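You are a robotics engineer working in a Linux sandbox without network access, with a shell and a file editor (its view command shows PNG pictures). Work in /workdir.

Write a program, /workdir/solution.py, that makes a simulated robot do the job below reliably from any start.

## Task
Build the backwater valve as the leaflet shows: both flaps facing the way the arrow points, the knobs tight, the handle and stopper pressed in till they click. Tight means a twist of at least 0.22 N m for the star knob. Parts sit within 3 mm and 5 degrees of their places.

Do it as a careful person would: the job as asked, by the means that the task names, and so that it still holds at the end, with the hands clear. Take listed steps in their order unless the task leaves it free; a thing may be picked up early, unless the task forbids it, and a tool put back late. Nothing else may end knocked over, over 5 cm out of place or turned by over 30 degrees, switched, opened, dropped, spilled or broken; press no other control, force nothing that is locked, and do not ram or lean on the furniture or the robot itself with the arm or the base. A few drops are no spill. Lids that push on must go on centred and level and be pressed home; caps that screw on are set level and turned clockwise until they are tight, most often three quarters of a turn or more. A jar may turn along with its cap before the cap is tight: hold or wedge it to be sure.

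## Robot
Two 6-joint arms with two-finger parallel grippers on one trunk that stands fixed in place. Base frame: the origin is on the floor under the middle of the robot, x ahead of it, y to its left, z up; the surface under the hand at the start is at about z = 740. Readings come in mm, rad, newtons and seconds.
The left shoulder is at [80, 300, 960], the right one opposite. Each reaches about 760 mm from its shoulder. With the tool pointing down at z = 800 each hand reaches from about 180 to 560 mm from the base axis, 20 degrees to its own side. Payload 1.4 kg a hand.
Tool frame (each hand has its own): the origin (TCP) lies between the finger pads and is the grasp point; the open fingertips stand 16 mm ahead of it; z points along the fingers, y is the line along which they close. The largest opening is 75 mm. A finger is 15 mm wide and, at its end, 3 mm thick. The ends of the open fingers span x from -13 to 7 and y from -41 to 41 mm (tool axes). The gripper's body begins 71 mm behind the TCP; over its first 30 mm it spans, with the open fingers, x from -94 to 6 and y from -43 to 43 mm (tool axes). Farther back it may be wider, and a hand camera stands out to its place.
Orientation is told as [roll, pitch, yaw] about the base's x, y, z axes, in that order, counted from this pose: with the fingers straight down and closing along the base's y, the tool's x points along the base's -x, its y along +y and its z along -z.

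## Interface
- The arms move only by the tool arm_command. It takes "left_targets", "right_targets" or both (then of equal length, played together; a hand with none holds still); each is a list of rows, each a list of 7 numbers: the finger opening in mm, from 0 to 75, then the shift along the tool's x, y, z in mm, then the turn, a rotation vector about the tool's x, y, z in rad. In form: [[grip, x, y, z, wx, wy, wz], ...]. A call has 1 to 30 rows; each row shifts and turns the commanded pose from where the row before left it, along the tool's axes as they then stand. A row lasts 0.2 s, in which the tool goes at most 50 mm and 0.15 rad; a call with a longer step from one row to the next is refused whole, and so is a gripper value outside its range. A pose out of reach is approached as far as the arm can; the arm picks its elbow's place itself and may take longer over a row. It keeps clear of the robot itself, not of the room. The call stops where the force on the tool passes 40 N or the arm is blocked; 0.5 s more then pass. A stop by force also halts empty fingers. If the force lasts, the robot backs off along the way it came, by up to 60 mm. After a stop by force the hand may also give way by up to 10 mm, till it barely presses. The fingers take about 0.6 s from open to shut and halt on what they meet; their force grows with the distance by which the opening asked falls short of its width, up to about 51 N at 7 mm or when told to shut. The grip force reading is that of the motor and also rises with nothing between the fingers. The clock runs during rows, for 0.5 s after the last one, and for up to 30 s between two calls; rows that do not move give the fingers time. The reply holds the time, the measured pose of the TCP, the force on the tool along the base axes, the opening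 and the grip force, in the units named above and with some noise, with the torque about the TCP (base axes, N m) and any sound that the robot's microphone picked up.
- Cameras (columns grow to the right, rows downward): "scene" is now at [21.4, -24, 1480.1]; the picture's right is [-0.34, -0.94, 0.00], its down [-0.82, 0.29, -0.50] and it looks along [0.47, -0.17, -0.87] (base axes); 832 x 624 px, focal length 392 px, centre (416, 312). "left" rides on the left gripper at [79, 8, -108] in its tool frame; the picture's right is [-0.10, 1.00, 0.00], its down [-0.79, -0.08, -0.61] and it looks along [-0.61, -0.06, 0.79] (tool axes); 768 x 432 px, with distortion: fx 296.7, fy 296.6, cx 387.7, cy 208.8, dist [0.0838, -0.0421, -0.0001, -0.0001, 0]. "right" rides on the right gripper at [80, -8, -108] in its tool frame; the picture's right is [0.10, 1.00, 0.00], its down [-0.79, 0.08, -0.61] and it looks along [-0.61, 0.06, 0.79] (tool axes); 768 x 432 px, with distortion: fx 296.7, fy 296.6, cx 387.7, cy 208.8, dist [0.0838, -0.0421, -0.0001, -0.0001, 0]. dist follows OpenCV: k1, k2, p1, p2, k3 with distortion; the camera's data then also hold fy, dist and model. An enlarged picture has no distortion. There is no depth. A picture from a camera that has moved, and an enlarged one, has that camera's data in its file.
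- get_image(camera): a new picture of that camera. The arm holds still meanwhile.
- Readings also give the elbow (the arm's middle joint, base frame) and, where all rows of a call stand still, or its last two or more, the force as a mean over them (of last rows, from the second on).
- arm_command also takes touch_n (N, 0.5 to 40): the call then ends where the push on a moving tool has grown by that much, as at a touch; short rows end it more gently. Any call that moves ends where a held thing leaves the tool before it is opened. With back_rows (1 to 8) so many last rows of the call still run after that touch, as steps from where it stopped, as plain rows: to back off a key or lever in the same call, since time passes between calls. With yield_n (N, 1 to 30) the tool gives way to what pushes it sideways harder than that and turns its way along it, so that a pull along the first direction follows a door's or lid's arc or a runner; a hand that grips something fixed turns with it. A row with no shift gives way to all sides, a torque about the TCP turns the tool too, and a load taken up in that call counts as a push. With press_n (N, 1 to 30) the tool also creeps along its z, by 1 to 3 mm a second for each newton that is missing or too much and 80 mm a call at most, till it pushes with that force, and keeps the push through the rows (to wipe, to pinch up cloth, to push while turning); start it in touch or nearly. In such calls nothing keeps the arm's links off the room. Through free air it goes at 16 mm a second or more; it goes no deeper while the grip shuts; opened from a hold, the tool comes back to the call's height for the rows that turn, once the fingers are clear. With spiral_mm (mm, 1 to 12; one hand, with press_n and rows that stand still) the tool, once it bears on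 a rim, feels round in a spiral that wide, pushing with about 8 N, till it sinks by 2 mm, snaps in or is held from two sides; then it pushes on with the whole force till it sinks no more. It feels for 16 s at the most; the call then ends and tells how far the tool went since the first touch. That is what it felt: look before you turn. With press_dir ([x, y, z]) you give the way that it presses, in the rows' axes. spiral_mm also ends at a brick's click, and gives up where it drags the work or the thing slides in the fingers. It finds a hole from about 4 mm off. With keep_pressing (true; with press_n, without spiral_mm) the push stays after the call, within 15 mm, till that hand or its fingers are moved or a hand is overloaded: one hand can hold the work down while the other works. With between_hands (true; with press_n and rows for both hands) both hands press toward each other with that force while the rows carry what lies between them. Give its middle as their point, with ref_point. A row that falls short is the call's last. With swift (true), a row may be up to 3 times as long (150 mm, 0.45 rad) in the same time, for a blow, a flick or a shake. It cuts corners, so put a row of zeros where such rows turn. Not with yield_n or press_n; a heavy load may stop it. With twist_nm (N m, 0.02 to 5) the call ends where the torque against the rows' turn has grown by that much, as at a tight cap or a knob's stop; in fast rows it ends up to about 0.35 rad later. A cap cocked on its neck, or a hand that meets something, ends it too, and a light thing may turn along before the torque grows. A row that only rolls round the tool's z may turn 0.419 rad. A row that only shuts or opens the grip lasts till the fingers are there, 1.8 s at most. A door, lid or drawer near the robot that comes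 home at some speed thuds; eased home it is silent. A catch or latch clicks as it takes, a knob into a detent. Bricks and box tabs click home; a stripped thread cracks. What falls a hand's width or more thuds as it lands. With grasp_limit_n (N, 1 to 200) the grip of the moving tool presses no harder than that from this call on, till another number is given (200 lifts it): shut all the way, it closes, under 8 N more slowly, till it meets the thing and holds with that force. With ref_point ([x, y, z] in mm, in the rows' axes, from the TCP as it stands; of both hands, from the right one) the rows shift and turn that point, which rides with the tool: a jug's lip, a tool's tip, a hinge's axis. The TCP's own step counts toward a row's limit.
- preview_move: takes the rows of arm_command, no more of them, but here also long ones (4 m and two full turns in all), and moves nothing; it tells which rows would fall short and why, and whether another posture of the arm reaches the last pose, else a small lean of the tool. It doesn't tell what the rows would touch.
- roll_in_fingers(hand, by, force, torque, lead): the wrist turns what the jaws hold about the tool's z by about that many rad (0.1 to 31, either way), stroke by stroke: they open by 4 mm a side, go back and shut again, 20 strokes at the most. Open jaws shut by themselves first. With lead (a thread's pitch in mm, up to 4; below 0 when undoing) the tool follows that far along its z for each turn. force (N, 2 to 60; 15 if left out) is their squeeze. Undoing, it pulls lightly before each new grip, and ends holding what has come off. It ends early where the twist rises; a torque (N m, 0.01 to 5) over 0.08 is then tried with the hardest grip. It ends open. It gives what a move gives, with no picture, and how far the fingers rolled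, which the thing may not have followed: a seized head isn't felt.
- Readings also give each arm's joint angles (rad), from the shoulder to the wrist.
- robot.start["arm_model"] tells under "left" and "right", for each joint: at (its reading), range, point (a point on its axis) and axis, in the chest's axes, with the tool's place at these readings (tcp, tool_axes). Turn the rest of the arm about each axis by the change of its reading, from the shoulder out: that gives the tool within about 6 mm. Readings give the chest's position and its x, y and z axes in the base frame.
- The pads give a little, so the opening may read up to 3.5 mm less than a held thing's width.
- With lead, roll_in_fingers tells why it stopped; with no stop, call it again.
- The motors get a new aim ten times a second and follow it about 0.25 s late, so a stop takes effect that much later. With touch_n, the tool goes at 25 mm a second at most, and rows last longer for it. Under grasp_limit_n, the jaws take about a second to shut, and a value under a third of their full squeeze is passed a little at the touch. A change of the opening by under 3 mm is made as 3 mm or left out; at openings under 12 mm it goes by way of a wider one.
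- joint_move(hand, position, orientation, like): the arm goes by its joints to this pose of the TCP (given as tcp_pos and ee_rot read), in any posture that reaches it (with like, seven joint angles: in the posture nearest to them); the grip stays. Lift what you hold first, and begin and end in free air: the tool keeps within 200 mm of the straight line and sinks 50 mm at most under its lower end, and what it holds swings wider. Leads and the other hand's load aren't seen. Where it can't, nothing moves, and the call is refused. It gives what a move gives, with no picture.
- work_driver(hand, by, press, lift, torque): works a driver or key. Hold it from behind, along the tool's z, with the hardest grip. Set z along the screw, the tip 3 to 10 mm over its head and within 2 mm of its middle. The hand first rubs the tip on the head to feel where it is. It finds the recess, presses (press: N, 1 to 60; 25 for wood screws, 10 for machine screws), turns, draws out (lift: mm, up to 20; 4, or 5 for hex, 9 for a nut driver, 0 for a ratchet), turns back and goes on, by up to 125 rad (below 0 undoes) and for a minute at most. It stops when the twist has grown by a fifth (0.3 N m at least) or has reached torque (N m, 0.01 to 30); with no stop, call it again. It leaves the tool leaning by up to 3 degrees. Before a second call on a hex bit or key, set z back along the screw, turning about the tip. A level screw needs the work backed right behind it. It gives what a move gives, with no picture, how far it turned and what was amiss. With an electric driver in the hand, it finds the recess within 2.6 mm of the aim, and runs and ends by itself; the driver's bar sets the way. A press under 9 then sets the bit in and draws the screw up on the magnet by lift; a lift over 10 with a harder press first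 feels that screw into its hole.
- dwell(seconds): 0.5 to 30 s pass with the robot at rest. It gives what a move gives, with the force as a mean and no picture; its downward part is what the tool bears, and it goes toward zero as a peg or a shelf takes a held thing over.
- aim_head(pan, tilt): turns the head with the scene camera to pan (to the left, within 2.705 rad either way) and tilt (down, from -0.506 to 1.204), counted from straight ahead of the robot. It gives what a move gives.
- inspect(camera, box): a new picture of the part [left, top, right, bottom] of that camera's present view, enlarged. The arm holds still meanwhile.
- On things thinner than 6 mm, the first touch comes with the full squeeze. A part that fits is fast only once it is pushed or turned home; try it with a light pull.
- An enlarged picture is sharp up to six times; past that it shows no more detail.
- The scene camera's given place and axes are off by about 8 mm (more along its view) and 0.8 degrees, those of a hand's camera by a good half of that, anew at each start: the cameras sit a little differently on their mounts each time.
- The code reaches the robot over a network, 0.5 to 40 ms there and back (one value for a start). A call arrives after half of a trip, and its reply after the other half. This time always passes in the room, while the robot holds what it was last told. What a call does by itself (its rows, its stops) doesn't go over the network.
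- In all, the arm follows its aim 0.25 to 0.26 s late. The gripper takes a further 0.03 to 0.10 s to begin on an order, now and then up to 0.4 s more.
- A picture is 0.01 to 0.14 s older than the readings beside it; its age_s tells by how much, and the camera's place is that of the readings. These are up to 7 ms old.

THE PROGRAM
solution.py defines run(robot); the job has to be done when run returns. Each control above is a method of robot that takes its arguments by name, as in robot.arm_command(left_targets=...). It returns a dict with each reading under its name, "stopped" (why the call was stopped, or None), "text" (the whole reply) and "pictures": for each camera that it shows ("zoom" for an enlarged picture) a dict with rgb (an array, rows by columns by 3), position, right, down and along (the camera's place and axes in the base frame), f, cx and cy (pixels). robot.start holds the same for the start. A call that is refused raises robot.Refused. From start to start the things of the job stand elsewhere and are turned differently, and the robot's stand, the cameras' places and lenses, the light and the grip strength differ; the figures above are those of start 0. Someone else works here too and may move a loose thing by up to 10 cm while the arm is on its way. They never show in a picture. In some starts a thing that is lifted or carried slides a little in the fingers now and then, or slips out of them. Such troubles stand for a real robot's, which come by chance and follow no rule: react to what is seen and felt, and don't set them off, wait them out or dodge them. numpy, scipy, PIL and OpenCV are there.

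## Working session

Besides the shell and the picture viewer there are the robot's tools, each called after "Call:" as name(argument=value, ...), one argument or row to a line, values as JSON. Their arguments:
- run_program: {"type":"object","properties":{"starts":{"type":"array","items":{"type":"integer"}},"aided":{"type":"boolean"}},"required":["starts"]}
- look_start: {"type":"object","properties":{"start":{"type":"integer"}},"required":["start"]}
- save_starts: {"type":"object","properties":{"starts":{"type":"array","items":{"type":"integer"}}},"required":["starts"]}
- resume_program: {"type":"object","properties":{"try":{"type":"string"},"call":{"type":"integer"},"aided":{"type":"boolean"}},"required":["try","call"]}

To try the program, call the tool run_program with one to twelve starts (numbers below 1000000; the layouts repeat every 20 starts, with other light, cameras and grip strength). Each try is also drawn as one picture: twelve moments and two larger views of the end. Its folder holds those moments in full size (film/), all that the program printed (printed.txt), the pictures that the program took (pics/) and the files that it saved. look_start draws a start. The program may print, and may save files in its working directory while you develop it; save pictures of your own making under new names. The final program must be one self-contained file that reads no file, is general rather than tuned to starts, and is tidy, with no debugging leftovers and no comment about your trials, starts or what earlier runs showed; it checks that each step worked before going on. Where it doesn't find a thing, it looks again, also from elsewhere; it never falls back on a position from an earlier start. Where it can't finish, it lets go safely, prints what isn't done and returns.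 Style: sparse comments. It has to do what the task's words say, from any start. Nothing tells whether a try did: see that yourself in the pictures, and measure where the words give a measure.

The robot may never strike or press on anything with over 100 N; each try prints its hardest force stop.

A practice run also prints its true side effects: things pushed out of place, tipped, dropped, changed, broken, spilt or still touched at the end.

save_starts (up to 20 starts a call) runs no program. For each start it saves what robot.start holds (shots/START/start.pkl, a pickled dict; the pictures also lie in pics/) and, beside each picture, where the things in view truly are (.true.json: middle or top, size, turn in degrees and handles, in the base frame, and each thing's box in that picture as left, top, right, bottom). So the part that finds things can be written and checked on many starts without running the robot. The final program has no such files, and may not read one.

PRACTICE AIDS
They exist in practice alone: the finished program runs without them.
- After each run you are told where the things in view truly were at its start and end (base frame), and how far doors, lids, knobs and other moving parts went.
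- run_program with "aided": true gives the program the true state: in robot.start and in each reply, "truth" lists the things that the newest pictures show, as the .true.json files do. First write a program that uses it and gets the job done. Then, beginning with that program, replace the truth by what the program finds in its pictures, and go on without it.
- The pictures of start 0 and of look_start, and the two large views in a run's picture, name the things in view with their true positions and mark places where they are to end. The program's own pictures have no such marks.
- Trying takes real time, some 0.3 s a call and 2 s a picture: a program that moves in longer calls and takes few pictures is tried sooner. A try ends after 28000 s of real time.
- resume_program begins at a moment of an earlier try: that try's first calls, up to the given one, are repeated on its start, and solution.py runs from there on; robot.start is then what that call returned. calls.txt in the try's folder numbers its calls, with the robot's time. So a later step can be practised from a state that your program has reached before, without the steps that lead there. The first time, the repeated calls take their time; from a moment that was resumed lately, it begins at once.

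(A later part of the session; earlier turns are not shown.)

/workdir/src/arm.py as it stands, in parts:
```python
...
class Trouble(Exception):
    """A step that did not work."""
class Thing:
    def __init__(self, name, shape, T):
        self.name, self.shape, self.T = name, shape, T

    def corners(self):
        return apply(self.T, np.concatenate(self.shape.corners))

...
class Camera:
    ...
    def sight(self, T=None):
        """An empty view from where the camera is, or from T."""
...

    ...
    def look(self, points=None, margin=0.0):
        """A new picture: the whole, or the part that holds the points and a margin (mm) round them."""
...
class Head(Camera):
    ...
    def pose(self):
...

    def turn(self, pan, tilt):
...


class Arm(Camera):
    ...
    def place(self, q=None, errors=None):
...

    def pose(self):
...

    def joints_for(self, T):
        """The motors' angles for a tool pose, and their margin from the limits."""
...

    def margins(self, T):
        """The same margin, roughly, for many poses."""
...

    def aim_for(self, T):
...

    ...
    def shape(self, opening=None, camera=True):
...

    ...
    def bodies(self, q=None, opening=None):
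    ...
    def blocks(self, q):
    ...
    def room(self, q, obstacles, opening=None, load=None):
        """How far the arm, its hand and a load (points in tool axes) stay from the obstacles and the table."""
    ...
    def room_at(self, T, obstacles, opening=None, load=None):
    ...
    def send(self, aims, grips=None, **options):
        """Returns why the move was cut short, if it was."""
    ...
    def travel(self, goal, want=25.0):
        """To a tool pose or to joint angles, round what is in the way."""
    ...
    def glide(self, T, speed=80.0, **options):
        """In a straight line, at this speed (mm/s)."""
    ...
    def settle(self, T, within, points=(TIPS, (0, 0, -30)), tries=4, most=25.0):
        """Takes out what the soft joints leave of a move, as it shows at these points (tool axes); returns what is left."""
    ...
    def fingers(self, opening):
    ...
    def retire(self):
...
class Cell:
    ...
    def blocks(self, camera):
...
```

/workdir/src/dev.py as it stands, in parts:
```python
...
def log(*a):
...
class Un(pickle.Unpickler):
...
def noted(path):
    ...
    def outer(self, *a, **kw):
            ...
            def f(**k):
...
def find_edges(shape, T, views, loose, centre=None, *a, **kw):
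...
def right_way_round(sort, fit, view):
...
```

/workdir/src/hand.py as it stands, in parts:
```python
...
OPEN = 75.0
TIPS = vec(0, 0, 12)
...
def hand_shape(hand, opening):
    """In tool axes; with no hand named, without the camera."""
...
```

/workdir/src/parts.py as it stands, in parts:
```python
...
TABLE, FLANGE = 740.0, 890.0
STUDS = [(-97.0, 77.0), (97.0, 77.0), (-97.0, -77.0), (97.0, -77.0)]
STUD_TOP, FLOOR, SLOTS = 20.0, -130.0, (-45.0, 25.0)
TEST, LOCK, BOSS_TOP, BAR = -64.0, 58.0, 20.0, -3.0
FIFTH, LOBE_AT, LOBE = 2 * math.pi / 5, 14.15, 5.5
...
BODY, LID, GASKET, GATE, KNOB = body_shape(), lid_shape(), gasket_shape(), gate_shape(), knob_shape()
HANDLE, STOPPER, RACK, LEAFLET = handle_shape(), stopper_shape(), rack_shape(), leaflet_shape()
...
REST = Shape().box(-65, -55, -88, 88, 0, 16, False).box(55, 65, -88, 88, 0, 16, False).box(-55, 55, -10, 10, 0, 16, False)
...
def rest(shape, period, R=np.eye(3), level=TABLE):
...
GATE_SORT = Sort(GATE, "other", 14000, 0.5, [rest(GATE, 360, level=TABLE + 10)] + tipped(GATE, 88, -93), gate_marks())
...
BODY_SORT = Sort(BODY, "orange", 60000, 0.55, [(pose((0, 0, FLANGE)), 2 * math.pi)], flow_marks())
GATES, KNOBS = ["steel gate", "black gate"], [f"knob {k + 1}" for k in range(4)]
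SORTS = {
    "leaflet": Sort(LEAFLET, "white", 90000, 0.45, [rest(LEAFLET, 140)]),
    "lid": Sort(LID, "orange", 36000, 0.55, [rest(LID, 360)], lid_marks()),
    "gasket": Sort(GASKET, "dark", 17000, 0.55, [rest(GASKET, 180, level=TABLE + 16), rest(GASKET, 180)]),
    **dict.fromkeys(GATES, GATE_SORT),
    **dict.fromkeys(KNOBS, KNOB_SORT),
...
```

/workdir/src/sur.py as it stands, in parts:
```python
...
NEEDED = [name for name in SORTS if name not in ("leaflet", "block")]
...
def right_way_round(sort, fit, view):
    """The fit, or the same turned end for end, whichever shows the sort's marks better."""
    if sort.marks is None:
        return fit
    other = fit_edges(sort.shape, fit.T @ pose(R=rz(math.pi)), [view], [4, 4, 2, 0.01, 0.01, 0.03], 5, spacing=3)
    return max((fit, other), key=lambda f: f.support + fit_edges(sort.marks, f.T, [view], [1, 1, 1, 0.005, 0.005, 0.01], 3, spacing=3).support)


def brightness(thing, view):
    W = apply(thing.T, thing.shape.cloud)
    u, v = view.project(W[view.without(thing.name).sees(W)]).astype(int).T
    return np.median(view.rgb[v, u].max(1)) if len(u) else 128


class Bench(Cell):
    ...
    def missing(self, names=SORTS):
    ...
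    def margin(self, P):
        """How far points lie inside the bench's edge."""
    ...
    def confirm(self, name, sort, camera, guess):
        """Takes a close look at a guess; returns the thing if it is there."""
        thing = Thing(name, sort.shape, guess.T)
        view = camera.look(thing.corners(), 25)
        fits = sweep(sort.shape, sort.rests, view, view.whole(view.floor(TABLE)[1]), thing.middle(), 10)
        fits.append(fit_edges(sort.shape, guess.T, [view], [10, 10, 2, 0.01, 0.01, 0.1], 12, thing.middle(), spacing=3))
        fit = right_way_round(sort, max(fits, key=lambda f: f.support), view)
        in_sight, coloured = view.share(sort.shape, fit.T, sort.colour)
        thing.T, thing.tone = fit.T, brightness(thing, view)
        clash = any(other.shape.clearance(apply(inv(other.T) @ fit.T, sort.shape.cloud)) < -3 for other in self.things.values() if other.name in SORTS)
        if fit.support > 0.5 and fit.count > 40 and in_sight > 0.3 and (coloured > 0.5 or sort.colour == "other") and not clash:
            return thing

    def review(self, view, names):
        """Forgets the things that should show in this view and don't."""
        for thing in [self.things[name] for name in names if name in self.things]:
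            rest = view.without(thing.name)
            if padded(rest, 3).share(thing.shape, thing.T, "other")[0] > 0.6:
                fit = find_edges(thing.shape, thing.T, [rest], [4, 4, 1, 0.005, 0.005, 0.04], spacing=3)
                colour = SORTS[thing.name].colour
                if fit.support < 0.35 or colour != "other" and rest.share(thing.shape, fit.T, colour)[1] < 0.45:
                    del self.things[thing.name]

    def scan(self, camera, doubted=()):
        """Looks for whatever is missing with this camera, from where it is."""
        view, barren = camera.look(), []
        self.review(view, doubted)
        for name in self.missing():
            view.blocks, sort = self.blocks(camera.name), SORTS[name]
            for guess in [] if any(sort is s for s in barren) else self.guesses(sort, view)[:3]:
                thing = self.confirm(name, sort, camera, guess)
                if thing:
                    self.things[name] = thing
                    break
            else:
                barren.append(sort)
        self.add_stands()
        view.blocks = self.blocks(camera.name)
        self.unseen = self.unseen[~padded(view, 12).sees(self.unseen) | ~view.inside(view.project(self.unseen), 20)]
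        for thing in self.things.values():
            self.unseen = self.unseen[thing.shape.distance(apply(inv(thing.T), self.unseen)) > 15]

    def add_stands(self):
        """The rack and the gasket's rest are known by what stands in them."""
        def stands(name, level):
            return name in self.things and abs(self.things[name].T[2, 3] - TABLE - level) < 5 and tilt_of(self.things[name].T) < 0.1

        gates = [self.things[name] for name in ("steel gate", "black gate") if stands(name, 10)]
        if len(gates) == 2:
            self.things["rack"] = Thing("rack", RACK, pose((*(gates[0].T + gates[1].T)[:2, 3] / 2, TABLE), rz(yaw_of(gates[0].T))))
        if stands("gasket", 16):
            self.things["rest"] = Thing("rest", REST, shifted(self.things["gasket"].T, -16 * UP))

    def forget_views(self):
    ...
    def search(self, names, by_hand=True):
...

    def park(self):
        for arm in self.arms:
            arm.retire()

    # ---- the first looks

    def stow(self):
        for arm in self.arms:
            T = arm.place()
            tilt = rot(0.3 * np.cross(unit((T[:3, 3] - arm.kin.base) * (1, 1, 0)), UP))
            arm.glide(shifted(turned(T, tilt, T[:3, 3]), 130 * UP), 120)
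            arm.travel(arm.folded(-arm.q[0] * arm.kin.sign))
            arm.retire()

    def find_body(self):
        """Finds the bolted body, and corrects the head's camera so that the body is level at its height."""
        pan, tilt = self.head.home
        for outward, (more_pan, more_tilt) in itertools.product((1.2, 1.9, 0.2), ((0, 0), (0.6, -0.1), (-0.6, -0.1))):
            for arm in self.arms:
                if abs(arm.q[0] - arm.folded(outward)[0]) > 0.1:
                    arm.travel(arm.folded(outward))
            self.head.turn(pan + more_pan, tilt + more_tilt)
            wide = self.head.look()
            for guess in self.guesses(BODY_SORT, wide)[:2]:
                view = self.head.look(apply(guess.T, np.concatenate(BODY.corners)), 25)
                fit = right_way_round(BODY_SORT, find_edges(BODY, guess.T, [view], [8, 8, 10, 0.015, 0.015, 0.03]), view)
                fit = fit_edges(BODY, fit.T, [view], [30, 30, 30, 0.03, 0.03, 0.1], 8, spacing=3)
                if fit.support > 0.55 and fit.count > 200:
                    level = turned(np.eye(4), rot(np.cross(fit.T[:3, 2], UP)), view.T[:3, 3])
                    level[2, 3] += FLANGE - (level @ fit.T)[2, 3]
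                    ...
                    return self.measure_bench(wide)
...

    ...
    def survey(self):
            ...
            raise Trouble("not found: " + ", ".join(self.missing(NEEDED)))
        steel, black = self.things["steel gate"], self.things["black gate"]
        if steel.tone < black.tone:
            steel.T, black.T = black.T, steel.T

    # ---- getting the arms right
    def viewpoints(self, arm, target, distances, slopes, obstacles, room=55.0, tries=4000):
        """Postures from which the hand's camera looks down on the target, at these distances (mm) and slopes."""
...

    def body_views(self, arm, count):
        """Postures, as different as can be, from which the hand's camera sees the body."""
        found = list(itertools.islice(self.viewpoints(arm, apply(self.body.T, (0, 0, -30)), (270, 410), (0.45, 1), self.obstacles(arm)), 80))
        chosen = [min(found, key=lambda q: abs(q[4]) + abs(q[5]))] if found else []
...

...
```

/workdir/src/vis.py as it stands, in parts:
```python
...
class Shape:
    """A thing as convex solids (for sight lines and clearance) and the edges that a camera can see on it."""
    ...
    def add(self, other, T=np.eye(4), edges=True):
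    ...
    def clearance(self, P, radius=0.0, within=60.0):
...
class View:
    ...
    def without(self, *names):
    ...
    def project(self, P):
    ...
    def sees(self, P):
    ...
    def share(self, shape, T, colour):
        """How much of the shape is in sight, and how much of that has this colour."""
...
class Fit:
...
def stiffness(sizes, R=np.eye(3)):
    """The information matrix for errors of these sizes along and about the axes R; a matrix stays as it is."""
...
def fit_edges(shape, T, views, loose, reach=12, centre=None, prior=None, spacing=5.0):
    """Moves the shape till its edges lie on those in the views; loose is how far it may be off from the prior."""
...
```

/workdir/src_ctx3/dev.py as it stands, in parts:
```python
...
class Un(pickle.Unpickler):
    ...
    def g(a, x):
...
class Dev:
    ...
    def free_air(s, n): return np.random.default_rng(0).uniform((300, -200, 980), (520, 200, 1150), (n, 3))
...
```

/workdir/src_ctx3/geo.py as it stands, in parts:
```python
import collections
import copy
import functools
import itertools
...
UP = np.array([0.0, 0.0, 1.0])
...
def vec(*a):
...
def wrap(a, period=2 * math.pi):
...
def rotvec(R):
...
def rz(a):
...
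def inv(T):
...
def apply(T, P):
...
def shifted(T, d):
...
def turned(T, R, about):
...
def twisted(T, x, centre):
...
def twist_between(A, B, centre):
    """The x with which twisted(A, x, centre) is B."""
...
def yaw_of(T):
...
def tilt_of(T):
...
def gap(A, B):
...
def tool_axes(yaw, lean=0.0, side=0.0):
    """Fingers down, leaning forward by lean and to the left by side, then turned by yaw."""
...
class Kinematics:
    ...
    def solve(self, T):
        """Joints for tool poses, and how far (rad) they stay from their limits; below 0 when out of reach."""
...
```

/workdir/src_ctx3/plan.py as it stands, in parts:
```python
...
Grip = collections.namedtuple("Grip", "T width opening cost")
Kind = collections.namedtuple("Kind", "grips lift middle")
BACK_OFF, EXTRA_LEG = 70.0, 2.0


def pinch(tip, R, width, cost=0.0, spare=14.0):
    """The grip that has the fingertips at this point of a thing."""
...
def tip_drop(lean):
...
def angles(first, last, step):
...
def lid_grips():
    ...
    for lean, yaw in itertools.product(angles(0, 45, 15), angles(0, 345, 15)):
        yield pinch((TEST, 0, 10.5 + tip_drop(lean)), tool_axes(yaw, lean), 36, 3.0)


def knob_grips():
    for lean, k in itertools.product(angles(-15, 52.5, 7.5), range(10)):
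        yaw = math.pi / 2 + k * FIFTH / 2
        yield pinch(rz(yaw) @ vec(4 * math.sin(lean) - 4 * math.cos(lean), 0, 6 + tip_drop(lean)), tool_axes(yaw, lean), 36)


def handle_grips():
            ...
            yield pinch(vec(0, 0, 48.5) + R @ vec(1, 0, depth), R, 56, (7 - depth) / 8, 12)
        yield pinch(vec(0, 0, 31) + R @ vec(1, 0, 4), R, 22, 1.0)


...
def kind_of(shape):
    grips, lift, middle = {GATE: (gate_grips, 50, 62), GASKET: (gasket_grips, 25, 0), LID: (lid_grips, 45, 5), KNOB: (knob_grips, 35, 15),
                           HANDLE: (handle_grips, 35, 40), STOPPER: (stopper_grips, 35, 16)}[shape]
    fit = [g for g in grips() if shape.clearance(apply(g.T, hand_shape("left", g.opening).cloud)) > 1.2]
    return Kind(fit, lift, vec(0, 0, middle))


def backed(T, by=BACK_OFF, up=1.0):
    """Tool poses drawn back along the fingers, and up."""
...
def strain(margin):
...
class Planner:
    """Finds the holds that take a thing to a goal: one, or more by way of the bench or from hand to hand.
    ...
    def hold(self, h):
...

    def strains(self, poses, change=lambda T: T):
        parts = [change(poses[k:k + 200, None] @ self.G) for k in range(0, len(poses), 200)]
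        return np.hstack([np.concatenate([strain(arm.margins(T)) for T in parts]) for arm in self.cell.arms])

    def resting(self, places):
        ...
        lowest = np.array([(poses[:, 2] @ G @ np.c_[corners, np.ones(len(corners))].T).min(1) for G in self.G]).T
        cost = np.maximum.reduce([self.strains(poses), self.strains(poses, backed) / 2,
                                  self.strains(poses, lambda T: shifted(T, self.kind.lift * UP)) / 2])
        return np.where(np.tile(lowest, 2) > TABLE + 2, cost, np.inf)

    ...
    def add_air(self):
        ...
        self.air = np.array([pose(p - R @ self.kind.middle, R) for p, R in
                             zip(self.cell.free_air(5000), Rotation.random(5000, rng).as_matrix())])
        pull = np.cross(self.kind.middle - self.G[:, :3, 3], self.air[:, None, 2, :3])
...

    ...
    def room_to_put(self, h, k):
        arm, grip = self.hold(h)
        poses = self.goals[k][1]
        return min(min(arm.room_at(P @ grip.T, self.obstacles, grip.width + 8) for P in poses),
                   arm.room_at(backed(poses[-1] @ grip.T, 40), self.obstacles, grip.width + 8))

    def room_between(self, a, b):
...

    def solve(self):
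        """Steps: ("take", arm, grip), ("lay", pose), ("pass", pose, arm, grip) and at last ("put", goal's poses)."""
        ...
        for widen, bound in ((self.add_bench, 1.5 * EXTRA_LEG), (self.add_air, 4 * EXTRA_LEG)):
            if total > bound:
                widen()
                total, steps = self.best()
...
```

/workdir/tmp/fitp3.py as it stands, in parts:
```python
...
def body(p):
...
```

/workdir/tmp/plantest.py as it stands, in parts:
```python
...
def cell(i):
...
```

```bash
cd /workdir
python3 - <<'E'
p='/workdir/src/sur.py';s=open(p).read()
def rep(a,b):
    global s
    assert s.count(a)==1,(s.count(a),a)
    s=s.replace(a,b)
rep('''    other = fit_edges(sort.shape, fit.T @ pose(R=rz(math.pi)), [view], [4, 4, 2, 0.01, 0.01, 0.03], 5, spacing=3)
    return max((fit, other), key=lambda f: f.support + fit_edges(sort.marks, f.T, [view], [1, 1, 1, 0.005, 0.005, 0.01], 3, spacing=3).support)
''','''    fits = [fit_edges(sort.shape, fit.T @ pose(R=rz(a)), [view], [4, 4, 2, 0.01, 0.01, 0.03], 5, spacing=3) for a in (0, math.pi)]
    return max(fits, key=lambda f: f.support + fit_edges(sort.marks, f.T, [view], [0.5] * 3 + [0.003] * 3, 3, spacing=3).support)
''')
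rep('''def brightness(thing, view):
    W = apply(thing.T, thing.shape.cloud)
    u, v = view.project(W[view.without(thing.name).sees(W)]).astype(int).T
    return np.median(view.rgb[v, u].max(1)) if len(u) else 128
''','''def brightness(shape, T, view):
    W = apply(T, shape.cloud)
    u, v = view.project(W[view.sees(W)]).astype(int).T
    return np.median(view.rgb[v, u].max(1)) if len(u) else 64


def coloured(sort, T, view, share):
    return sort.colour == "other" or view.share(sort.shape, T, sort.colour)[1] > share
''')
rep('''        in_sight, coloured = view.share(sort.shape, fit.T, sort.colour)
        thing.T, thing.tone = fit.T, brightness(thing, view)
        clash = any(other.shape.clearance(apply(inv(other.T) @ fit.T, sort.shape.cloud)) < -3 for other in self.things.values() if other.name in SORTS)
        if fit.support > 0.5 and fit.count > 40 and in_sight > 0.3 and (coloured > 0.5 or sort.colour == "other") and not clash:
            return thing
''','''        thing.T, thing.view, points = fit.T, view, apply(fit.T, sort.shape.cloud)
        clash = any(t.shape.clearance(apply(inv(t.T), points)) < -3 for t in self.things.values() if t.shape not in (RACK, REST))
        if fit.support > sort.support and fit.count > 40 and view.sees(points).mean() > 0.3 and coloured(sort, fit.T, view, 0.5) and not clash:
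            return thing
''')
rep('''                colour = SORTS[thing.name].colour
                if fit.support < 0.35 or colour != "other" and rest.share(thing.shape, fit.T, colour)[1] < 0.45:
''','''                if fit.support < 0.4 or not coloured(SORTS[thing.name], fit.T, rest, 0.45):
''')
rep('''        view, barren = camera.look(), []
        self.review(view, doubted)
''','''        view, barren = camera.look(), []
        self.review(view, doubted)
        new_gate = self.missing(GATES)
''')
rep('''        self.add_stands()
        view.blocks''','''        if new_gate and all(name in self.things and self.things[name].view for name in GATES):
            self.tell_gates_apart()
        self.add_stands()
        view.blocks''')
rep('''    def add_stands(self):''','''    def tell_gates_apart(self):
        """Judges each gate again, with the other known to stand in the way; the lighter one is the steel one."""
        gates, found = [self.things[name] for name in GATES], []
        for gate, other in (gates, gates[::-1]):
            view = gate.view.without(*GATES)
            view.blocks[other.name] = (GATE, other.T, 0.5)
            T = right_way_round(GATE_SORT, Fit(gate.T), view).T
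            found.append((brightness(GATE, T, view), T, gate.view))
        for gate, (_, T, view) in zip(gates, sorted(found, key=lambda f: -f[0])):
            gate.T, gate.view = T, view

    def add_stands(self):''')
rep('''for name in ("steel gate", "black gate") if stands''','''for name in GATES if stands''')
rep('''fit.support > 0.55 and fit.count > 200''','''fit.support > BODY_SORT.support and fit.count > 200''')
rep('''        steel, black = self.things["steel gate"], self.things["black gate"]
        if steel.tone < black.tone:
            steel.T, black.T = black.T, steel.T
''','')
rep('''    def body_views(self, arm, count):''','''    def near_views(self, arm, target, nearest, slope, obstacles, room, count):
        """So many viewpoints: from close by, and from farther off if there are too few of those."""
        found = []
        for k in range(3):
            distances = (nearest + 150 * k, nearest + 150 * (k + 1))
            found += itertools.islice(self.viewpoints(arm, target, distances, (slope * 0.75 ** k, 1), obstacles, room), count - len(found))
            if len(found) > count / 2:
                break
        return found

    def body_views(self, arm, count):''')
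rep('''list(itertools.islice(self.viewpoints(arm, apply(self.body.T, (0, 0, -30)), (270, 410), (0.45, 1), self.obstacles(arm)), 80))''','''self.near_views(arm, apply(self.body.T, (0, 0, -30)), 265, 0.45, self.obstacles(arm), 55, 80)''')
rep('''    def park(self):
        for arm in self.arms:
            arm.retire()
''','''    def park(self):
        for arm in self.arms:
            arm.retire()

    def free_places(self, thing):
        """Poses in which the thing may be laid down on the bench, within reach."""
        (T, half), obstacles, found = self.top, self.obstacles(without=[thing]), []
        for u in self.rng.uniform(-1, 1, (4000 * (thing.shape not in (GATE, GASKET)), 3)):
            P = pose(apply(T, (*(u[:2] * half), -TABLE)), rz(math.pi * u[2])) @ SORTS[thing.name].rests[0][0]
            if min(math.dist(P[:2, 3], arm.kin.base[:2]) for arm in self.arms) < 620 and len(found) < 500:
                points = apply(P, thing.shape.cloud)
                if self.margin(points).min() > 25 and all(shape.clearance(apply(inv(O), points)) > 18 for shape, O in obstacles):
                    found.append(P)
        return found
''')
open(p,'w').write(s)

p='/workdir/src/arm.py';s=open(p).read()
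rep('''        self.name, self.shape, self.T = name, shape, T
''','''        self.name, self.shape, self.T = name, shape, T
        self.view = self.home = None
''')
open(p,'w').write(s)

p='/workdir/src/plan.py';s=open(p).read()
rep('''"grips lift middle")''','''"grips lift middle spare spin", defaults=(10, 0))''')
rep('''        yield pinch((TEST, 0, 10.5 + tip_drop(lean)), tool_axes(yaw, lean), 36, 3.0)
''','''        yield pinch((TEST, 0, 10.5 + tip_drop(lean)), tool_axes(yaw, lean), 36, 3.0)
        yield pinch((LOCK, 0, 10.5 + tip_drop(lean)), tool_axes(yaw, lean), 23, 3.5)
''')
rep('''    for lean, k in itertools.product(angles(-15, 52.5, 7.5), range(10)):
        yaw = math.pi / 2 + k * FIFTH / 2
        yield pinch(rz(yaw) @ vec(4 * math.sin(lean) - 4 * math.cos(lean), 0, 6 + tip_drop(lean)), tool_axes(yaw, lean), 36)
''','''    for lean, yaw in itertools.product(angles(-15, 52.5, 7.5), angles(6, 354, 12)):
        across = LOBE_AT * np.sin(np.arange(5) * FIFTH - yaw)
        tip = rz(yaw) @ vec(4 * math.sin(lean) - 4 * math.cos(lean), (across.max() + across.min()) / 2, 6 + tip_drop(lean))
        askew = abs(wrap(yaw - math.pi / 2, FIFTH / 2)) > 0.1
        yield pinch(tip, tool_axes(yaw, lean), np.ptp(across) + 2 * LOBE, 0.3 * askew + 0.2 * abs(lean))
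''')
rep('''        yield pinch(vec(0, 0, 31) + R @ vec(1, 0, 4), R, 22, 1.0)
''','''        yield pinch(vec(0, 0, 20) + R @ vec(1, 0, 5), R, 11, 1.0)
''')
rep('''    grips, lift, middle = {GATE: (gate_grips, 50, 62), GASKET: (gasket_grips, 25, 0), LID: (lid_grips, 45, 5), KNOB: (knob_grips, 35, 15),
                           HANDLE: (handle_grips, 35, 40), STOPPER: (stopper_grips, 35, 16)}[shape]
    fit = [g for g in grips() if shape.clearance(apply(g.T, hand_shape("left", g.opening).cloud)) > 1.2]
    return Kind(fit, lift, vec(0, 0, middle))
''','''    """How a shape is handled: its grips, the lift that frees it, its middle, the spare opening, and how it may spin in a grip."""
    kind = {GATE: Kind(gate_grips, 50, 62 * UP), GASKET: Kind(gasket_grips, 25, 0 * UP), LID: Kind(lid_grips, 25, 5 * UP),
            KNOB: Kind(knob_grips, 30, 15 * UP, 17, 0.12), HANDLE: Kind(handle_grips, 35, 40 * UP), STOPPER: Kind(stopper_grips, 35, 16 * UP)}[shape]
    return kind._replace(grips=[g for g in kind.grips() if shape.clearance(apply(g.T, hand_shape("left", round(g.opening)).cloud)) > 1.2])
''')
rep('''    def strains(self, poses, change=lambda T: T):''','''    def strains(self, poses, change=lambda T: T, slack=0.0):''')
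rep('''strain(arm.margins(T)) for''','''strain(arm.margins(T) + slack) for''')
rep('''self.strains(poses, backed) / 2,
                                  self.strains(poses, lambda T: shifted(T, self.kind.lift * UP)) / 2])''','''self.strains(poses, backed, 0.02) / 2,
                                  self.strains(poses, lambda T: shifted(T, self.kind.lift * UP), 0.03) / 2])''')
rep('''zip(self.cell.free_air(5000), Rotation''','''zip(rng.uniform(*MEETING_ROOM, (5000, 3)), Rotation''')
rep('''BACK_OFF, EXTRA_LEG = 70.0, 2.0
''','''BACK_OFF, EXTRA_LEG = 70.0, 2.0
MEETING_ROOM = ((300, -200, 980), (520, 200, 1150))
''')
rep('''        poses = self.goals[k][1]
        return min(min(arm.room_at(P @ grip.T, self.obstacles, grip.width + 8) for P in poses),
                   arm.room_at(backed(poses[-1] @ grip.T, 40), self.obstacles, grip.width + 8))
''','''        tools = [P @ grip.T for P in self.goals[k][1]]
        return min(arm.room_at(T, self.obstacles, grip.width + self.kind.spare - 2) for T in tools + [backed(tools[-1], 40)])
''')
open(p,'w').write(s)
E
cat > src/act.py <<'E'


# ---------------------------------------------------------------- handling things

ARM_SLOP, GRASP_SLOP = stiffness((2, 2, 2, 0.006, 0.006, 0.006)), vec(2.5, 0.7, 2.5, 0.02, 0.06, 0.02)
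HEAD_SURE = stiffness((0.3, 0.3, 0.3, 0.001, 0.001, 0.001))
ON_BENCH, IN_HAND = (8, 8, 2.5, 0.01, 0.01, 0.1), (5, 5, 5, 0.02, 0.02, 0.02)


def in_series(*infos):
    """The information that is left when the errors of several measurements add up."""
    return np.linalg.inv(sum(np.linalg.inv(info + stiffness((100, 100, 100, 1, 1, 1))) for info in infos))


def sideways_doubt(info, points, centre):
    """How far (mm, one sigma) these points may be off sideways."""
    J = np.array([np.r_[axis, np.cross(p - centre, axis)] for p in points for axis in np.eye(3)[:2]])
    return math.sqrt(((J @ np.linalg.inv(info)) * J).sum(1).max())


def grasp_slop(arm, scale=1.0):
    spread, axis = np.linalg.inv(stiffness(scale * GRASP_SLOP, arm.place()[:3, :3])), arm.held.T[:3, 2]
    spread[3:, 3:] += kind_of(arm.held.shape).spin ** 2 * np.outer(axis, axis)
    return np.linalg.inv(spread)


class Hands(Bench):
    def __init__(self, robot):
        super().__init__(robot)
        self.valve, self.built = BODY, ["body"]

    def holder(self, thing):
        return next((arm for arm in self.arms if arm.held is thing), None)

    # ---- measuring

    def spot(self, arm, thing, loose):
        """Fits a thing that this hand does not hold in its view; returns its pose if it is there."""
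        view = arm.look(thing.corners(), 14).without(thing.name)
        fit = find_edges(thing.shape, thing.T, [view], loose)
        if fit.support > 0.4 and coloured(SORTS[thing.name], fit.T, view, 0.3):
            return fit.T

    def regard(self, arm, view=None):
        """Finds how the held thing sits in the fingers; returns how sure that is."""
        thing, tool = arm.held, arm.place()
        view = (view or arm.look(thing.corners(), 15)).without(thing.name)
        fits = [find_edges(thing.shape, tool @ arm.taken, [view], grasp_slop(arm, scale), apply(tool, TIPS)) for scale in (1, 3)]
        slid = fits[1].support > fits[0].support + 0.08
        fit = fits[slid]
        if fit.support > 0.3:
            thing.T, arm.grasp = fit.T, inv(tool) @ fit.T
            arm.taken = arm.grasp if slid else arm.taken
        return fit.info * (fit.support > 0.3) + grasp_slop(arm)

    def set_by_valve(self, arm, view, centre):
        """Corrects an arm, and its view, by how the valve shows; returns how sure that is."""
        prior = ARM_SLOP if arm.sure is None else arm.sure
        fit = find_edges(self.valve, self.body.T, [view.without(*self.built)], prior, centre)
        if fit.support < 0.45:
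            return prior
        change = self.body.T @ inv(fit.T)
        view.T, arm.local = change @ view.T, change @ arm.local
        return fit.info + ARM_SLOP

    def gauge(self, arm, lead, watcher):
        """Finds where the held thing truly is against the valve; lead is its points that matter."""
        thing, centre = arm.held, apply(arm.place(), TIPS)
        points = apply(thing.T, lead)
        focus = np.r_[thing.corners(), points - 20 * UP]
        view = arm.look(focus, 45)
        in_hand, at_valve = self.regard(arm, view), self.set_by_valve(arm, view, centre)
        thing.T = T = arm.place() @ arm.grasp
        info = in_series(in_hand, at_valve)
        for camera in filter(None, (watcher, self.head)):
            gain = in_series(camera.sight().without(thing.name).information(thing.shape, T, centre), HEAD_SURE)
            if camera is watcher or sideways_doubt(info + gain, points, centre) < sideways_doubt(info, points, centre) - 0.06:
                view, sure = camera.look(focus, 50), HEAD_SURE
                if camera is watcher:
                    sure = watcher.sure = self.set_by_valve(watcher, view, centre)
                fit = find_edges(thing.shape, thing.T, [view.without(thing.name)], in_series(info, sure) / 2, centre, spacing=4)
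                if fit.support > 0.4:
                    thing.T, info = fit.T, info + in_series(fit.info, sure)
        slid_by = np.linalg.solve(in_hand, in_series(in_hand, at_valve) @ twist_between(T, thing.T, centre))
        arm.grasp = arm.taken = inv(arm.place()) @ twisted(T, slid_by, centre)
        arm.local = thing.T @ inv(arm.place() @ arm.grasp) @ arm.local

    def post_watcher(self, arm, poses, lead):
        """Sends the free hand to where its camera best adds to this one's view of the held thing."""
        watcher, thing, centre = self.other(arm), arm.held, apply(arm.place(), TIPS)

        def information(view, known=0):
            return in_series(view.without(thing.name).information(thing.shape, thing.T, centre) + known,
                             view.without(*self.built).information(self.valve, self.body.T, centre) + ARM_SLOP)

        def doubt(q):
            return sideways_doubt(known + information(watcher.sight(watcher.place(q) @ watcher.mount)), thing.corners(), centre)

        known = information(arm.sight(), grasp_slop(arm))
        obstacles = self.obstacles(watcher) + [b for P in poses for b in arm.bodies(arm.joints_for(P @ inv(arm.grasp))[0], OPEN)]
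        for q in sorted(self.near_views(watcher, apply(poses[1], lead).mean(0), 180, 0.1, obstacles, 45, 40), key=doubt)[:3]:
            with contextlib.suppress(Trouble):
                watcher.travel(q, 40)
                return watcher

    # ---- taking and laying

    def reach_to(self, arm, T, speed):
        start = arm.place()
        if arm.glide(T, speed, touch_n=14) or arm.settle(T, 1.2) > 6:
            arm.aim = arm.read
            arm.glide(start)
            raise Trouble(f"the {arm.name} hand met something")

    def clasp(self, arm, thing, grip):
        arm.fingers(0)
        if not -4.5 < arm.opening - grip.width < 3:
            arm.fingers(grip.opening)
            raise Trouble(f"the {thing.name} was not gripped")
        arm.held, arm.hold, thing.view = thing, grip._replace(width=arm.opening + 0.5), None
        ideal = inv(grip.T)
        off = twist_between(ideal, inv(arm.place()) @ thing.T, TIPS)
        arm.grasp = arm.taken = twisted(ideal, off * vec(1, 0, 1, 0, 1, 0), TIPS)

    def unhand(self, arm, spare=None):
        thing, arm.held = arm.held, None
        arm.fingers(arm.hold.width + (spare or kind_of(thing.shape).spare))

    def grab(self, thing, arm, grip):
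        """Closes the hand on a thing where it is; tells whether it was still near enough to the plan for that."""
        planned = thing.T
        self.other(arm).retire()
        arm.fingers(grip.opening)
        arm.travel(backed(planned @ grip.T))
        for by in (25, 0):
            T = self.spot(arm, thing, ON_BENCH)
            if T is None:
                del self.things[thing.name]
                raise Trouble(f"the {thing.name} is not where it was")
            thing.T = T
            if gap(planned @ grip.T, T @ grip.T)[0] > 12 or arm.joints_for(T @ grip.T)[1] < 0:
                return False
            self.reach_to(arm, backed(T @ grip.T, by), 60 if by else 25)
        self.clasp(arm, thing, grip)
        return True

    def take(self, thing, arm, grip):
        if self.grab(thing, arm, grip):
            thing.home = thing.T if thing.home is None else thing.home
            T = shifted(arm.place(), kind_of(thing.shape).lift * UP)
            if arm.glide(T, 50):
                raise Trouble(f"the {thing.name} does not come free")
            arm.settle(T, 4, tries=2)
            self.regard(arm)

    def lay(self, arm, P):
        thing = arm.held
        arm.travel(shifted(P, kind_of(thing.shape).lift * UP) @ inv(arm.grasp))
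        self.regard(arm)
        arm.glide(shifted(P, 8 * UP) @ inv(arm.grasp), 40, touch_n=14)
        arm.glide(shifted(P, -3 * UP) @ inv(arm.grasp), 12, touch_n=6)
        self.unhand(arm)
        thing.T = P
        arm.glide(backed(arm.place(), 50))
        T = self.spot(arm, thing, ON_BENCH)
        if T is None:
            del self.things[thing.name]
            raise Trouble(f"the {thing.name} did not stay where it was laid")
        thing.T = T

    def hand_over(self, giver, P, taker, grip):
        thing = giver.held
        taker.retire()
        giver.travel(P @ inv(giver.grasp))
        self.regard(giver)
        taker.fingers(grip.opening)
        taker.travel(backed(thing.T @ grip.T, 60, 0))
        for by in (25, 0):
            T = self.spot(taker, thing, IN_HAND)
            if T is None:
                raise Trouble(f"the {taker.name} hand's camera does not make out the {thing.name}")
            taker.local = thing.T @ inv(T) @ taker.local
            self.reach_to(taker, backed(thing.T @ grip.T, by, 0), 60 if by else 25)
        self.clasp(taker, thing, grip)
        self.unhand(giver, 20)
        giver.glide(backed(giver.place(), 60, 0))
        giver.retire()
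        self.regard(taker)

    def bring(self, thing, goals):
        """Gets the thing into a hold from which it can reach a goal; returns the arm and that goal's poses."""
        for _ in range(10):
            (what, *step), arm = Planner(self, thing, goals).solve()[0], self.holder(thing)
            if what == "put":
                return arm, step[0]
            if what == "take":
                self.take(thing, *step)
            elif what == "lay":
                self.lay(arm, *step)
            else:
                self.hand_over(arm, *step)
        raise Trouble(f"no good hold on the {thing.name}")

    # ---- putting in

    def line_up(self, arm, P, lead, watcher):
        for _ in range(3):
            arm.glide(P @ inv(arm.grasp), 40)
            arm.settle(P @ inv(arm.grasp), 1.0, apply(arm.grasp, lead), 3)
            before = apply(arm.held.T, lead)
            self.gauge(arm, lead, watcher)
            if np.abs(apply(arm.held.T, lead) - before)[:, :2].max() < 0.7:
                break
        arm.settle(P @ inv(arm.grasp), 0.6, apply(arm.grasp, lead), 8)

    def put(self, thing, goals, lead, touch, short):
        """Lowers the thing from a goal's first pose by way of the second to within short of the third, and holds on."""
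        arm, poses = self.bring(thing, goals)
        above, entry, end = poses[:3]
        self.other(arm).retire()
        arm.travel(above @ inv(arm.grasp))
        watcher = self.post_watcher(arm, poses, lead)
        self.gauge(arm, lead, watcher)
        for _ in range(4):
            self.line_up(arm, entry, lead, watcher)
            self.heard = ""
            arm.glide(end @ inv(arm.grasp), 15, touch_n=touch)
            self.gauge(arm, lead, watcher)
            off = apply(thing.T, lead) - apply(end, lead)
            if off[:, 2].max() < short and np.linalg.norm(off[:, :2].mean(0)) < 3:
                return arm, poses
            arm.aim = arm.read
            arm.glide(shifted(arm.place(), (entry[2, 3] - thing.T[2, 3]) * UP), 40)
        raise Trouble(f"the {thing.name} does not go in")

    def leave(self, arm):
        """Takes an open hand off the work, and both arms out of the way."""
        arm.aim = arm.read
        arm.glide(backed(arm.place(), 50))
        self.other(arm).retire()
        arm.retire()

    def clear_off(self, arm):
        """After a mishap: frees the hand from whatever it is close to, and parks the arm."""
        arm.aim = arm.read
        if not arm.held and arm.grip == 0:
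            arm.fingers(arm.opening + 14)
        for _ in range(5):
            load = apply(arm.grasp, arm.held.shape.cloud) if arm.held else None
            if arm.room(arm.q, self.obstacles(arm), None, load) > 20:
                break
            arm.glide(shifted(arm.place(), 30 * UP) if arm.held else backed(arm.place(), 25, 0.5), 40)
        arm.retire()
E
cat > src/job.py <<'E'


# ---------------------------------------------------------------- the job

HOLES = np.array([(x, y, 0) for x, y in STUDS])
SHAFT, GATE_FOOT = np.array([(0, 0, 0), (0, 0, 12.0)]), np.array([(0, -62, 0), (0, 62, 0), (0, 0, 40.0)])
LID_LEVEL, KNOB_LEVEL, THREAD_START, PITCH = 3.0, 11.0, 18.0, 1.25
SNUG, TIGHT = 0.25, 0.36
PUSHES = (12, 20, 29)


class Job(Hands):
    def __init__(self, robot):
        super().__init__(robot)
        self.done, self.clicked = [], []

    def at(self, x, y, z, turn=0.0):
        return self.body.T @ pose((x, y, z), rz(turn))

    def loose(self):
        return [name for name in SORTS if name in self.things and name not in self.done and not self.holder(self.things[name])]

    def near(self, thing, seat, high):
        """Whether a thing that no hand holds is at its seat, or up to so far over it."""
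        off = thing.T[:3, 3] - seat[:3, 3]
        return not self.holder(thing) and math.hypot(*off[:2]) < 3.5 and -4 < off[2] < high and tilt_of(thing.T) < 0.15

    def find_at(self, name, seat, play):
        """Looks with the head for a part on or near its seat; play is how far it may be off, sideways and in turn."""
        sort = SORTS[name]
        view = self.head.look(apply(seat, np.concatenate(sort.shape.corners)), 25).without(name)
        fit = find_edges(sort.shape, seat, [view], (play[0], play[0], 6, 0.02, 0.02, play[1]), keep=5, spacing=3)
        if fit.support > 0.4 and coloured(sort, fit.T, view, 0.4):
            return fit.T

    def locate(self, name, seat, play):
        """Brings what is known of the bench up to date, and returns the part."""
        self.park()
        if name not in self.things:
            T = self.find_at(name, seat, play)
            if T is not None:
                self.things[name] = Thing(name, SORTS[name].shape, T)
        self.forget_views()
        self.scan(self.head, [other for other in self.loose() if self.things[other].T[2, 3] < TABLE + 80])
        self.search(NEEDED)
        if name not in self.things:
            raise Trouble(f"the {name} was not found")
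        return self.things[name]

    def check(self, thing, seat, play):
        """Makes sure that a part which has been let go sits in its place."""
        T = self.find_at(thing.name, seat, play)
        if T is None:
            del self.things[thing.name]
            raise Trouble(f"the {thing.name} is not seen in its place")
        thing.T = T
        upright = pose(seat[:3, 3], rz(yaw_of(T))) if play[1] > 0.1 else seat
        if np.linalg.norm(thing.corners() - apply(upright, np.concatenate(thing.shape.corners)), axis=1).max() > 2.8:
            raise Trouble(f"the {thing.name} does not sit right")
        thing.T = pose((*T[:2, 3], seat[2, 3]), rz(yaw_of(T)))

    def model_valve(self):
        self.valve = Shape()
        for thing in map(self.things.get, self.built):
            self.valve.add(thing.shape, inv(self.body.T) @ thing.T)

    # ---- parts that are set in

    def set_in(self, name, seat, goals, lead, touch, short, play):
        thing = self.locate(name, seat, play)
        if not self.near(thing, seat, 2.5):
            arm, poses = self.put(thing, goals, lead, touch, short)
            seat = shifted(poses[-1], (seat[2, 3] - poses[-1][2, 3]) * UP)
            self.unhand(arm)
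            self.leave(arm)
        self.check(thing, seat, play)
        return name

    def fit_gate(self, name, x):
        goals = [((end - FLOOR) / 40, [self.at(x, 0, z) for z in (22, 8, end)]) for end in np.arange(FLOOR, -85, 10)]
        return self.set_in(name, self.at(x, 0, FLOOR), goals, GATE_FOOT, 12, 35, (0.7, 0.01))

    def fit_cover(self, name, level, release, turns):
        goals = [(0, [self.at(0, 0, z, a) for z in (42, STUD_TOP + 5, release)]) for a in turns]
        self.set_in(name, self.at(0, 0, level), goals, HOLES, 10, 5, (1.5, 0.01))
        self.built.append(name)
        self.model_valve()
        return name

    # ---- knobs

    def hold_in_place(self, thing, poses):
        """Grips a part on the valve so that the hand can take it through these poses; returns the arm."""
        for _ in range(3):
            (_, arm, grip), *more = Planner(self, thing, [(0, poses)]).solve(direct=True)
            if self.grab(thing, arm, grip):
                return arm
        raise Trouble(f"no hold on the {thing.name}")

    def screw(self, arm, stud):
        """Turns the held knob down stroke by stroke until it is tight, and opens the hand."""
        knob, width, across = arm.held, arm.hold.width, inv(arm.grasp)[:3, 1]
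        height = knob.T[2, 3] - FLANGE
        first = self.at(*stud, height - 1.5, yaw_of(inv(self.body.T) @ knob.T)) @ inv(arm.grasp)
        askew = (math.atan2(across[1], across[0]) + 0.1) % (FIFTH / 2) - 0.1
        arm.held, axis, done, sunk, firm = None, apply(self.body.T, (*stud, 0)), 0.0, 0.0, 0

        def arc(start, end, step):
            T = shifted(first, -min(sunk, height - KNOB_LEVEL) * UP)
            return [arm.aim_for(turned(T, rz(-a), axis)) for a in np.linspace(start, end, int(abs(end - start) / step) + 2)[1:]]

        for _ in range(60):
            aims = arc(done, FIFTH, 0.05 if firm else 0.14)
            stop = arm.send(aims + aims[-1:], twist_nm=TIGHT if firm else SNUG)
            reached = -rotvec(arm.place() @ inv(first))[2]
            sunk += PITCH * (reached - done) / (2 * math.pi)
            knob.T = self.at(*stud, max(height - sunk, KNOB_LEVEL), yaw_of(inv(self.body.T) @ arm.place() @ arm.grasp))
            if stop and "torque" not in stop:
                raise Trouble(f"the {arm.name} arm was stopped at the {knob.name}: {stop}")
            if stop and firm:
                return arm.fingers(width + kind_of(KNOB).spare)
            done, firm = (reached, 2) if stop else (askew, max(firm - 1, 0))
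            back = [] if stop else arc(FIFTH, done, 0.14)
            aims = [arm.aim] * 2 + back + (back[-1:] or [arm.aim]) * 3
            arm.send(aims, [width + kind_of(KNOB).spare] * (len(aims) - 2) + [0, 0])
            if not stop:
                arm.grasp, askew = inv(arm.place()) @ knob.T, 0.0
            if abs(arm.opening - width) > 4:
                del self.things[knob.name]
                raise Trouble(f"the {knob.name} is no longer on its stud")
        raise Trouble(f"the {knob.name} does not get tight")

    def fit_knob(self, name, stud):
        seat, play = self.at(*stud, KNOB_LEVEL), (1.5, 0.3)
        knob = self.locate(name, shifted(seat, 4 * UP), play)
        if self.near(knob, seat, 9):
            arm = self.hold_in_place(knob, [knob.T @ pose(R=rz(-a)) for a in (0, FIFTH / 2, FIFTH)])
        else:
            steps = ((40, 0), (STUD_TOP + 4, 0), (KNOB_LEVEL + 1, 0), (KNOB_LEVEL, FIFTH / 2), (KNOB_LEVEL, FIFTH))
            goals = [(0, [self.at(*stud, z, a - turn) for z, turn in steps]) for a in angles(0, 348, 12)]
            arm, _ = self.put(knob, goals, SHAFT, 5, THREAD_START + 1.5 - (KNOB_LEVEL + 1))
        self.screw(arm, stud)
        self.leave(arm)
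        self.check(knob, pose(seat[:3, 3], knob.T[:3, :3]), play)
        return name

    # ---- parts that click in

    def press(self, arm):
        """Pushes the held part down, harder each time, until it clicks; then takes the push off."""
        for force in PUSHES:
            if not any(sound in self.heard for sound in ("click", "snap")):
                arm.send([arm.aim] * 12, press_n=force, press_dir=[float(v) for v in -arm.read[2, :3]])
        if any(sound in self.heard for sound in ("click", "snap")):
            self.clicked.append(arm.held.name)
        for _ in range(5):
            arm.aim = arm.read
            if np.linalg.norm(arm.force) > 3:
                arm.glide(shifted(arm.place(), 0.6 * arm.force), 30)

    def fit_plug(self, name, x, depth, turns, play):
        boss = self.things["lid"].T @ pose((x, 0, BOSS_TOP))
        seat = shifted(boss, -depth * UP)
        thing = self.locate(name, seat, play)
        if name not in self.clicked or not self.near(thing, seat, 3):
            if self.near(thing, seat, depth - 3):
                arm = self.hold_in_place(thing, [thing.T, shifted(thing.T, (seat[2, 3] - thing.T[2, 3]) * UP)])
            else:
                goals = [(0, [boss @ pose((0, 0, z), rz(a)) for z in (20, 4, -depth - 1)]) for a in turns]
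                arm, _ = self.put(thing, goals, SHAFT, 6, depth - 3)
            self.press(arm)
            self.unhand(arm)
            self.leave(arm)
        self.check(thing, seat @ pose(R=rz(math.pi * round(yaw_of(inv(seat) @ thing.T) / math.pi))), play)
        if name not in self.clicked:
            raise Trouble(f"the {name} did not click")
        return name

    # ---- the whole

    def steps(self):
        yield from ((name, self.fit_gate, x) for name, x in zip(GATES, SLOTS))
        yield "gasket", self.fit_cover, 0.0, 8.5, (0, math.pi)
        yield "lid", self.fit_cover, LID_LEVEL, LID_LEVEL, (0,)
        yield from ((name, self.fit_knob, stud) for name, stud in zip(KNOBS, STUDS))
        yield "handle", self.fit_plug, LOCK, 31.0, (0, math.pi), (1.5, 0.05)
        yield "stopper", self.fit_plug, TEST, 11.5, angles(0, 345, 15), (1.5, 0.3)

    def recover(self):
        for arm in sorted(self.arms, key=lambda arm: bool(arm.held)) * 2:
            with contextlib.suppress(Trouble):
                self.clear_off(arm)

    def persist(self, step, *arguments, tries=6):
        for left in reversed(range(tries)):
            try:
                return step(*arguments)
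            except Trouble as why:
                if not left:
                    raise
                print(f"{why}; trying again")
                self.recover()

    def build(self):
        self.persist(self.survey, tries=2)
        for name, step, *arguments in self.steps():
            if name not in self.done:
                self.persist(step, name, *arguments)
                self.done.append(name)

    def give_up(self):
        """Puts back what a hand holds, or failing that sets it down, and parks the arms."""
        self.recover()
        for thing in [arm.held for arm in self.arms if arm.held]:
            with contextlib.suppress(Trouble):
                self.lay(self.bring(thing, [(0, [shifted(thing.home, kind_of(thing.shape).lift * UP), thing.home])])[0], thing.home)
        for arm in self.arms:
            if arm.held:
                with contextlib.suppress(Trouble):
                    arm.glide(shifted(arm.place(), (TABLE - arm.held.corners()[:, 2].min()) * UP), touch_n=8)
                    self.unhand(arm)
        self.recover()


def run(robot):
    job = Job(robot)
    try:
        job.build()
        print("The valve is built.")
    except Trouble as why:
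        print(f"Stopped: {why}. Not done: {', '.join(name for name, *_ in job.steps() if name not in job.done)}.")
        job.give_up()
E
python3 - <<'E'
p='/workdir/src/plan.py';s=open(p).read()
s=s.replace("    def solve(self):","    def solve(self, direct=False):").replace("            if total > bound:\n","            if total > bound and not direct:\n")
open(p,'w').write(s)
p='/workdir/src/geo.py';s=open(p).read()
s=s.replace("import copy\n","import contextlib\nimport copy\n")
open(p,'w').write(s)
E
```

```text
(no output)
```

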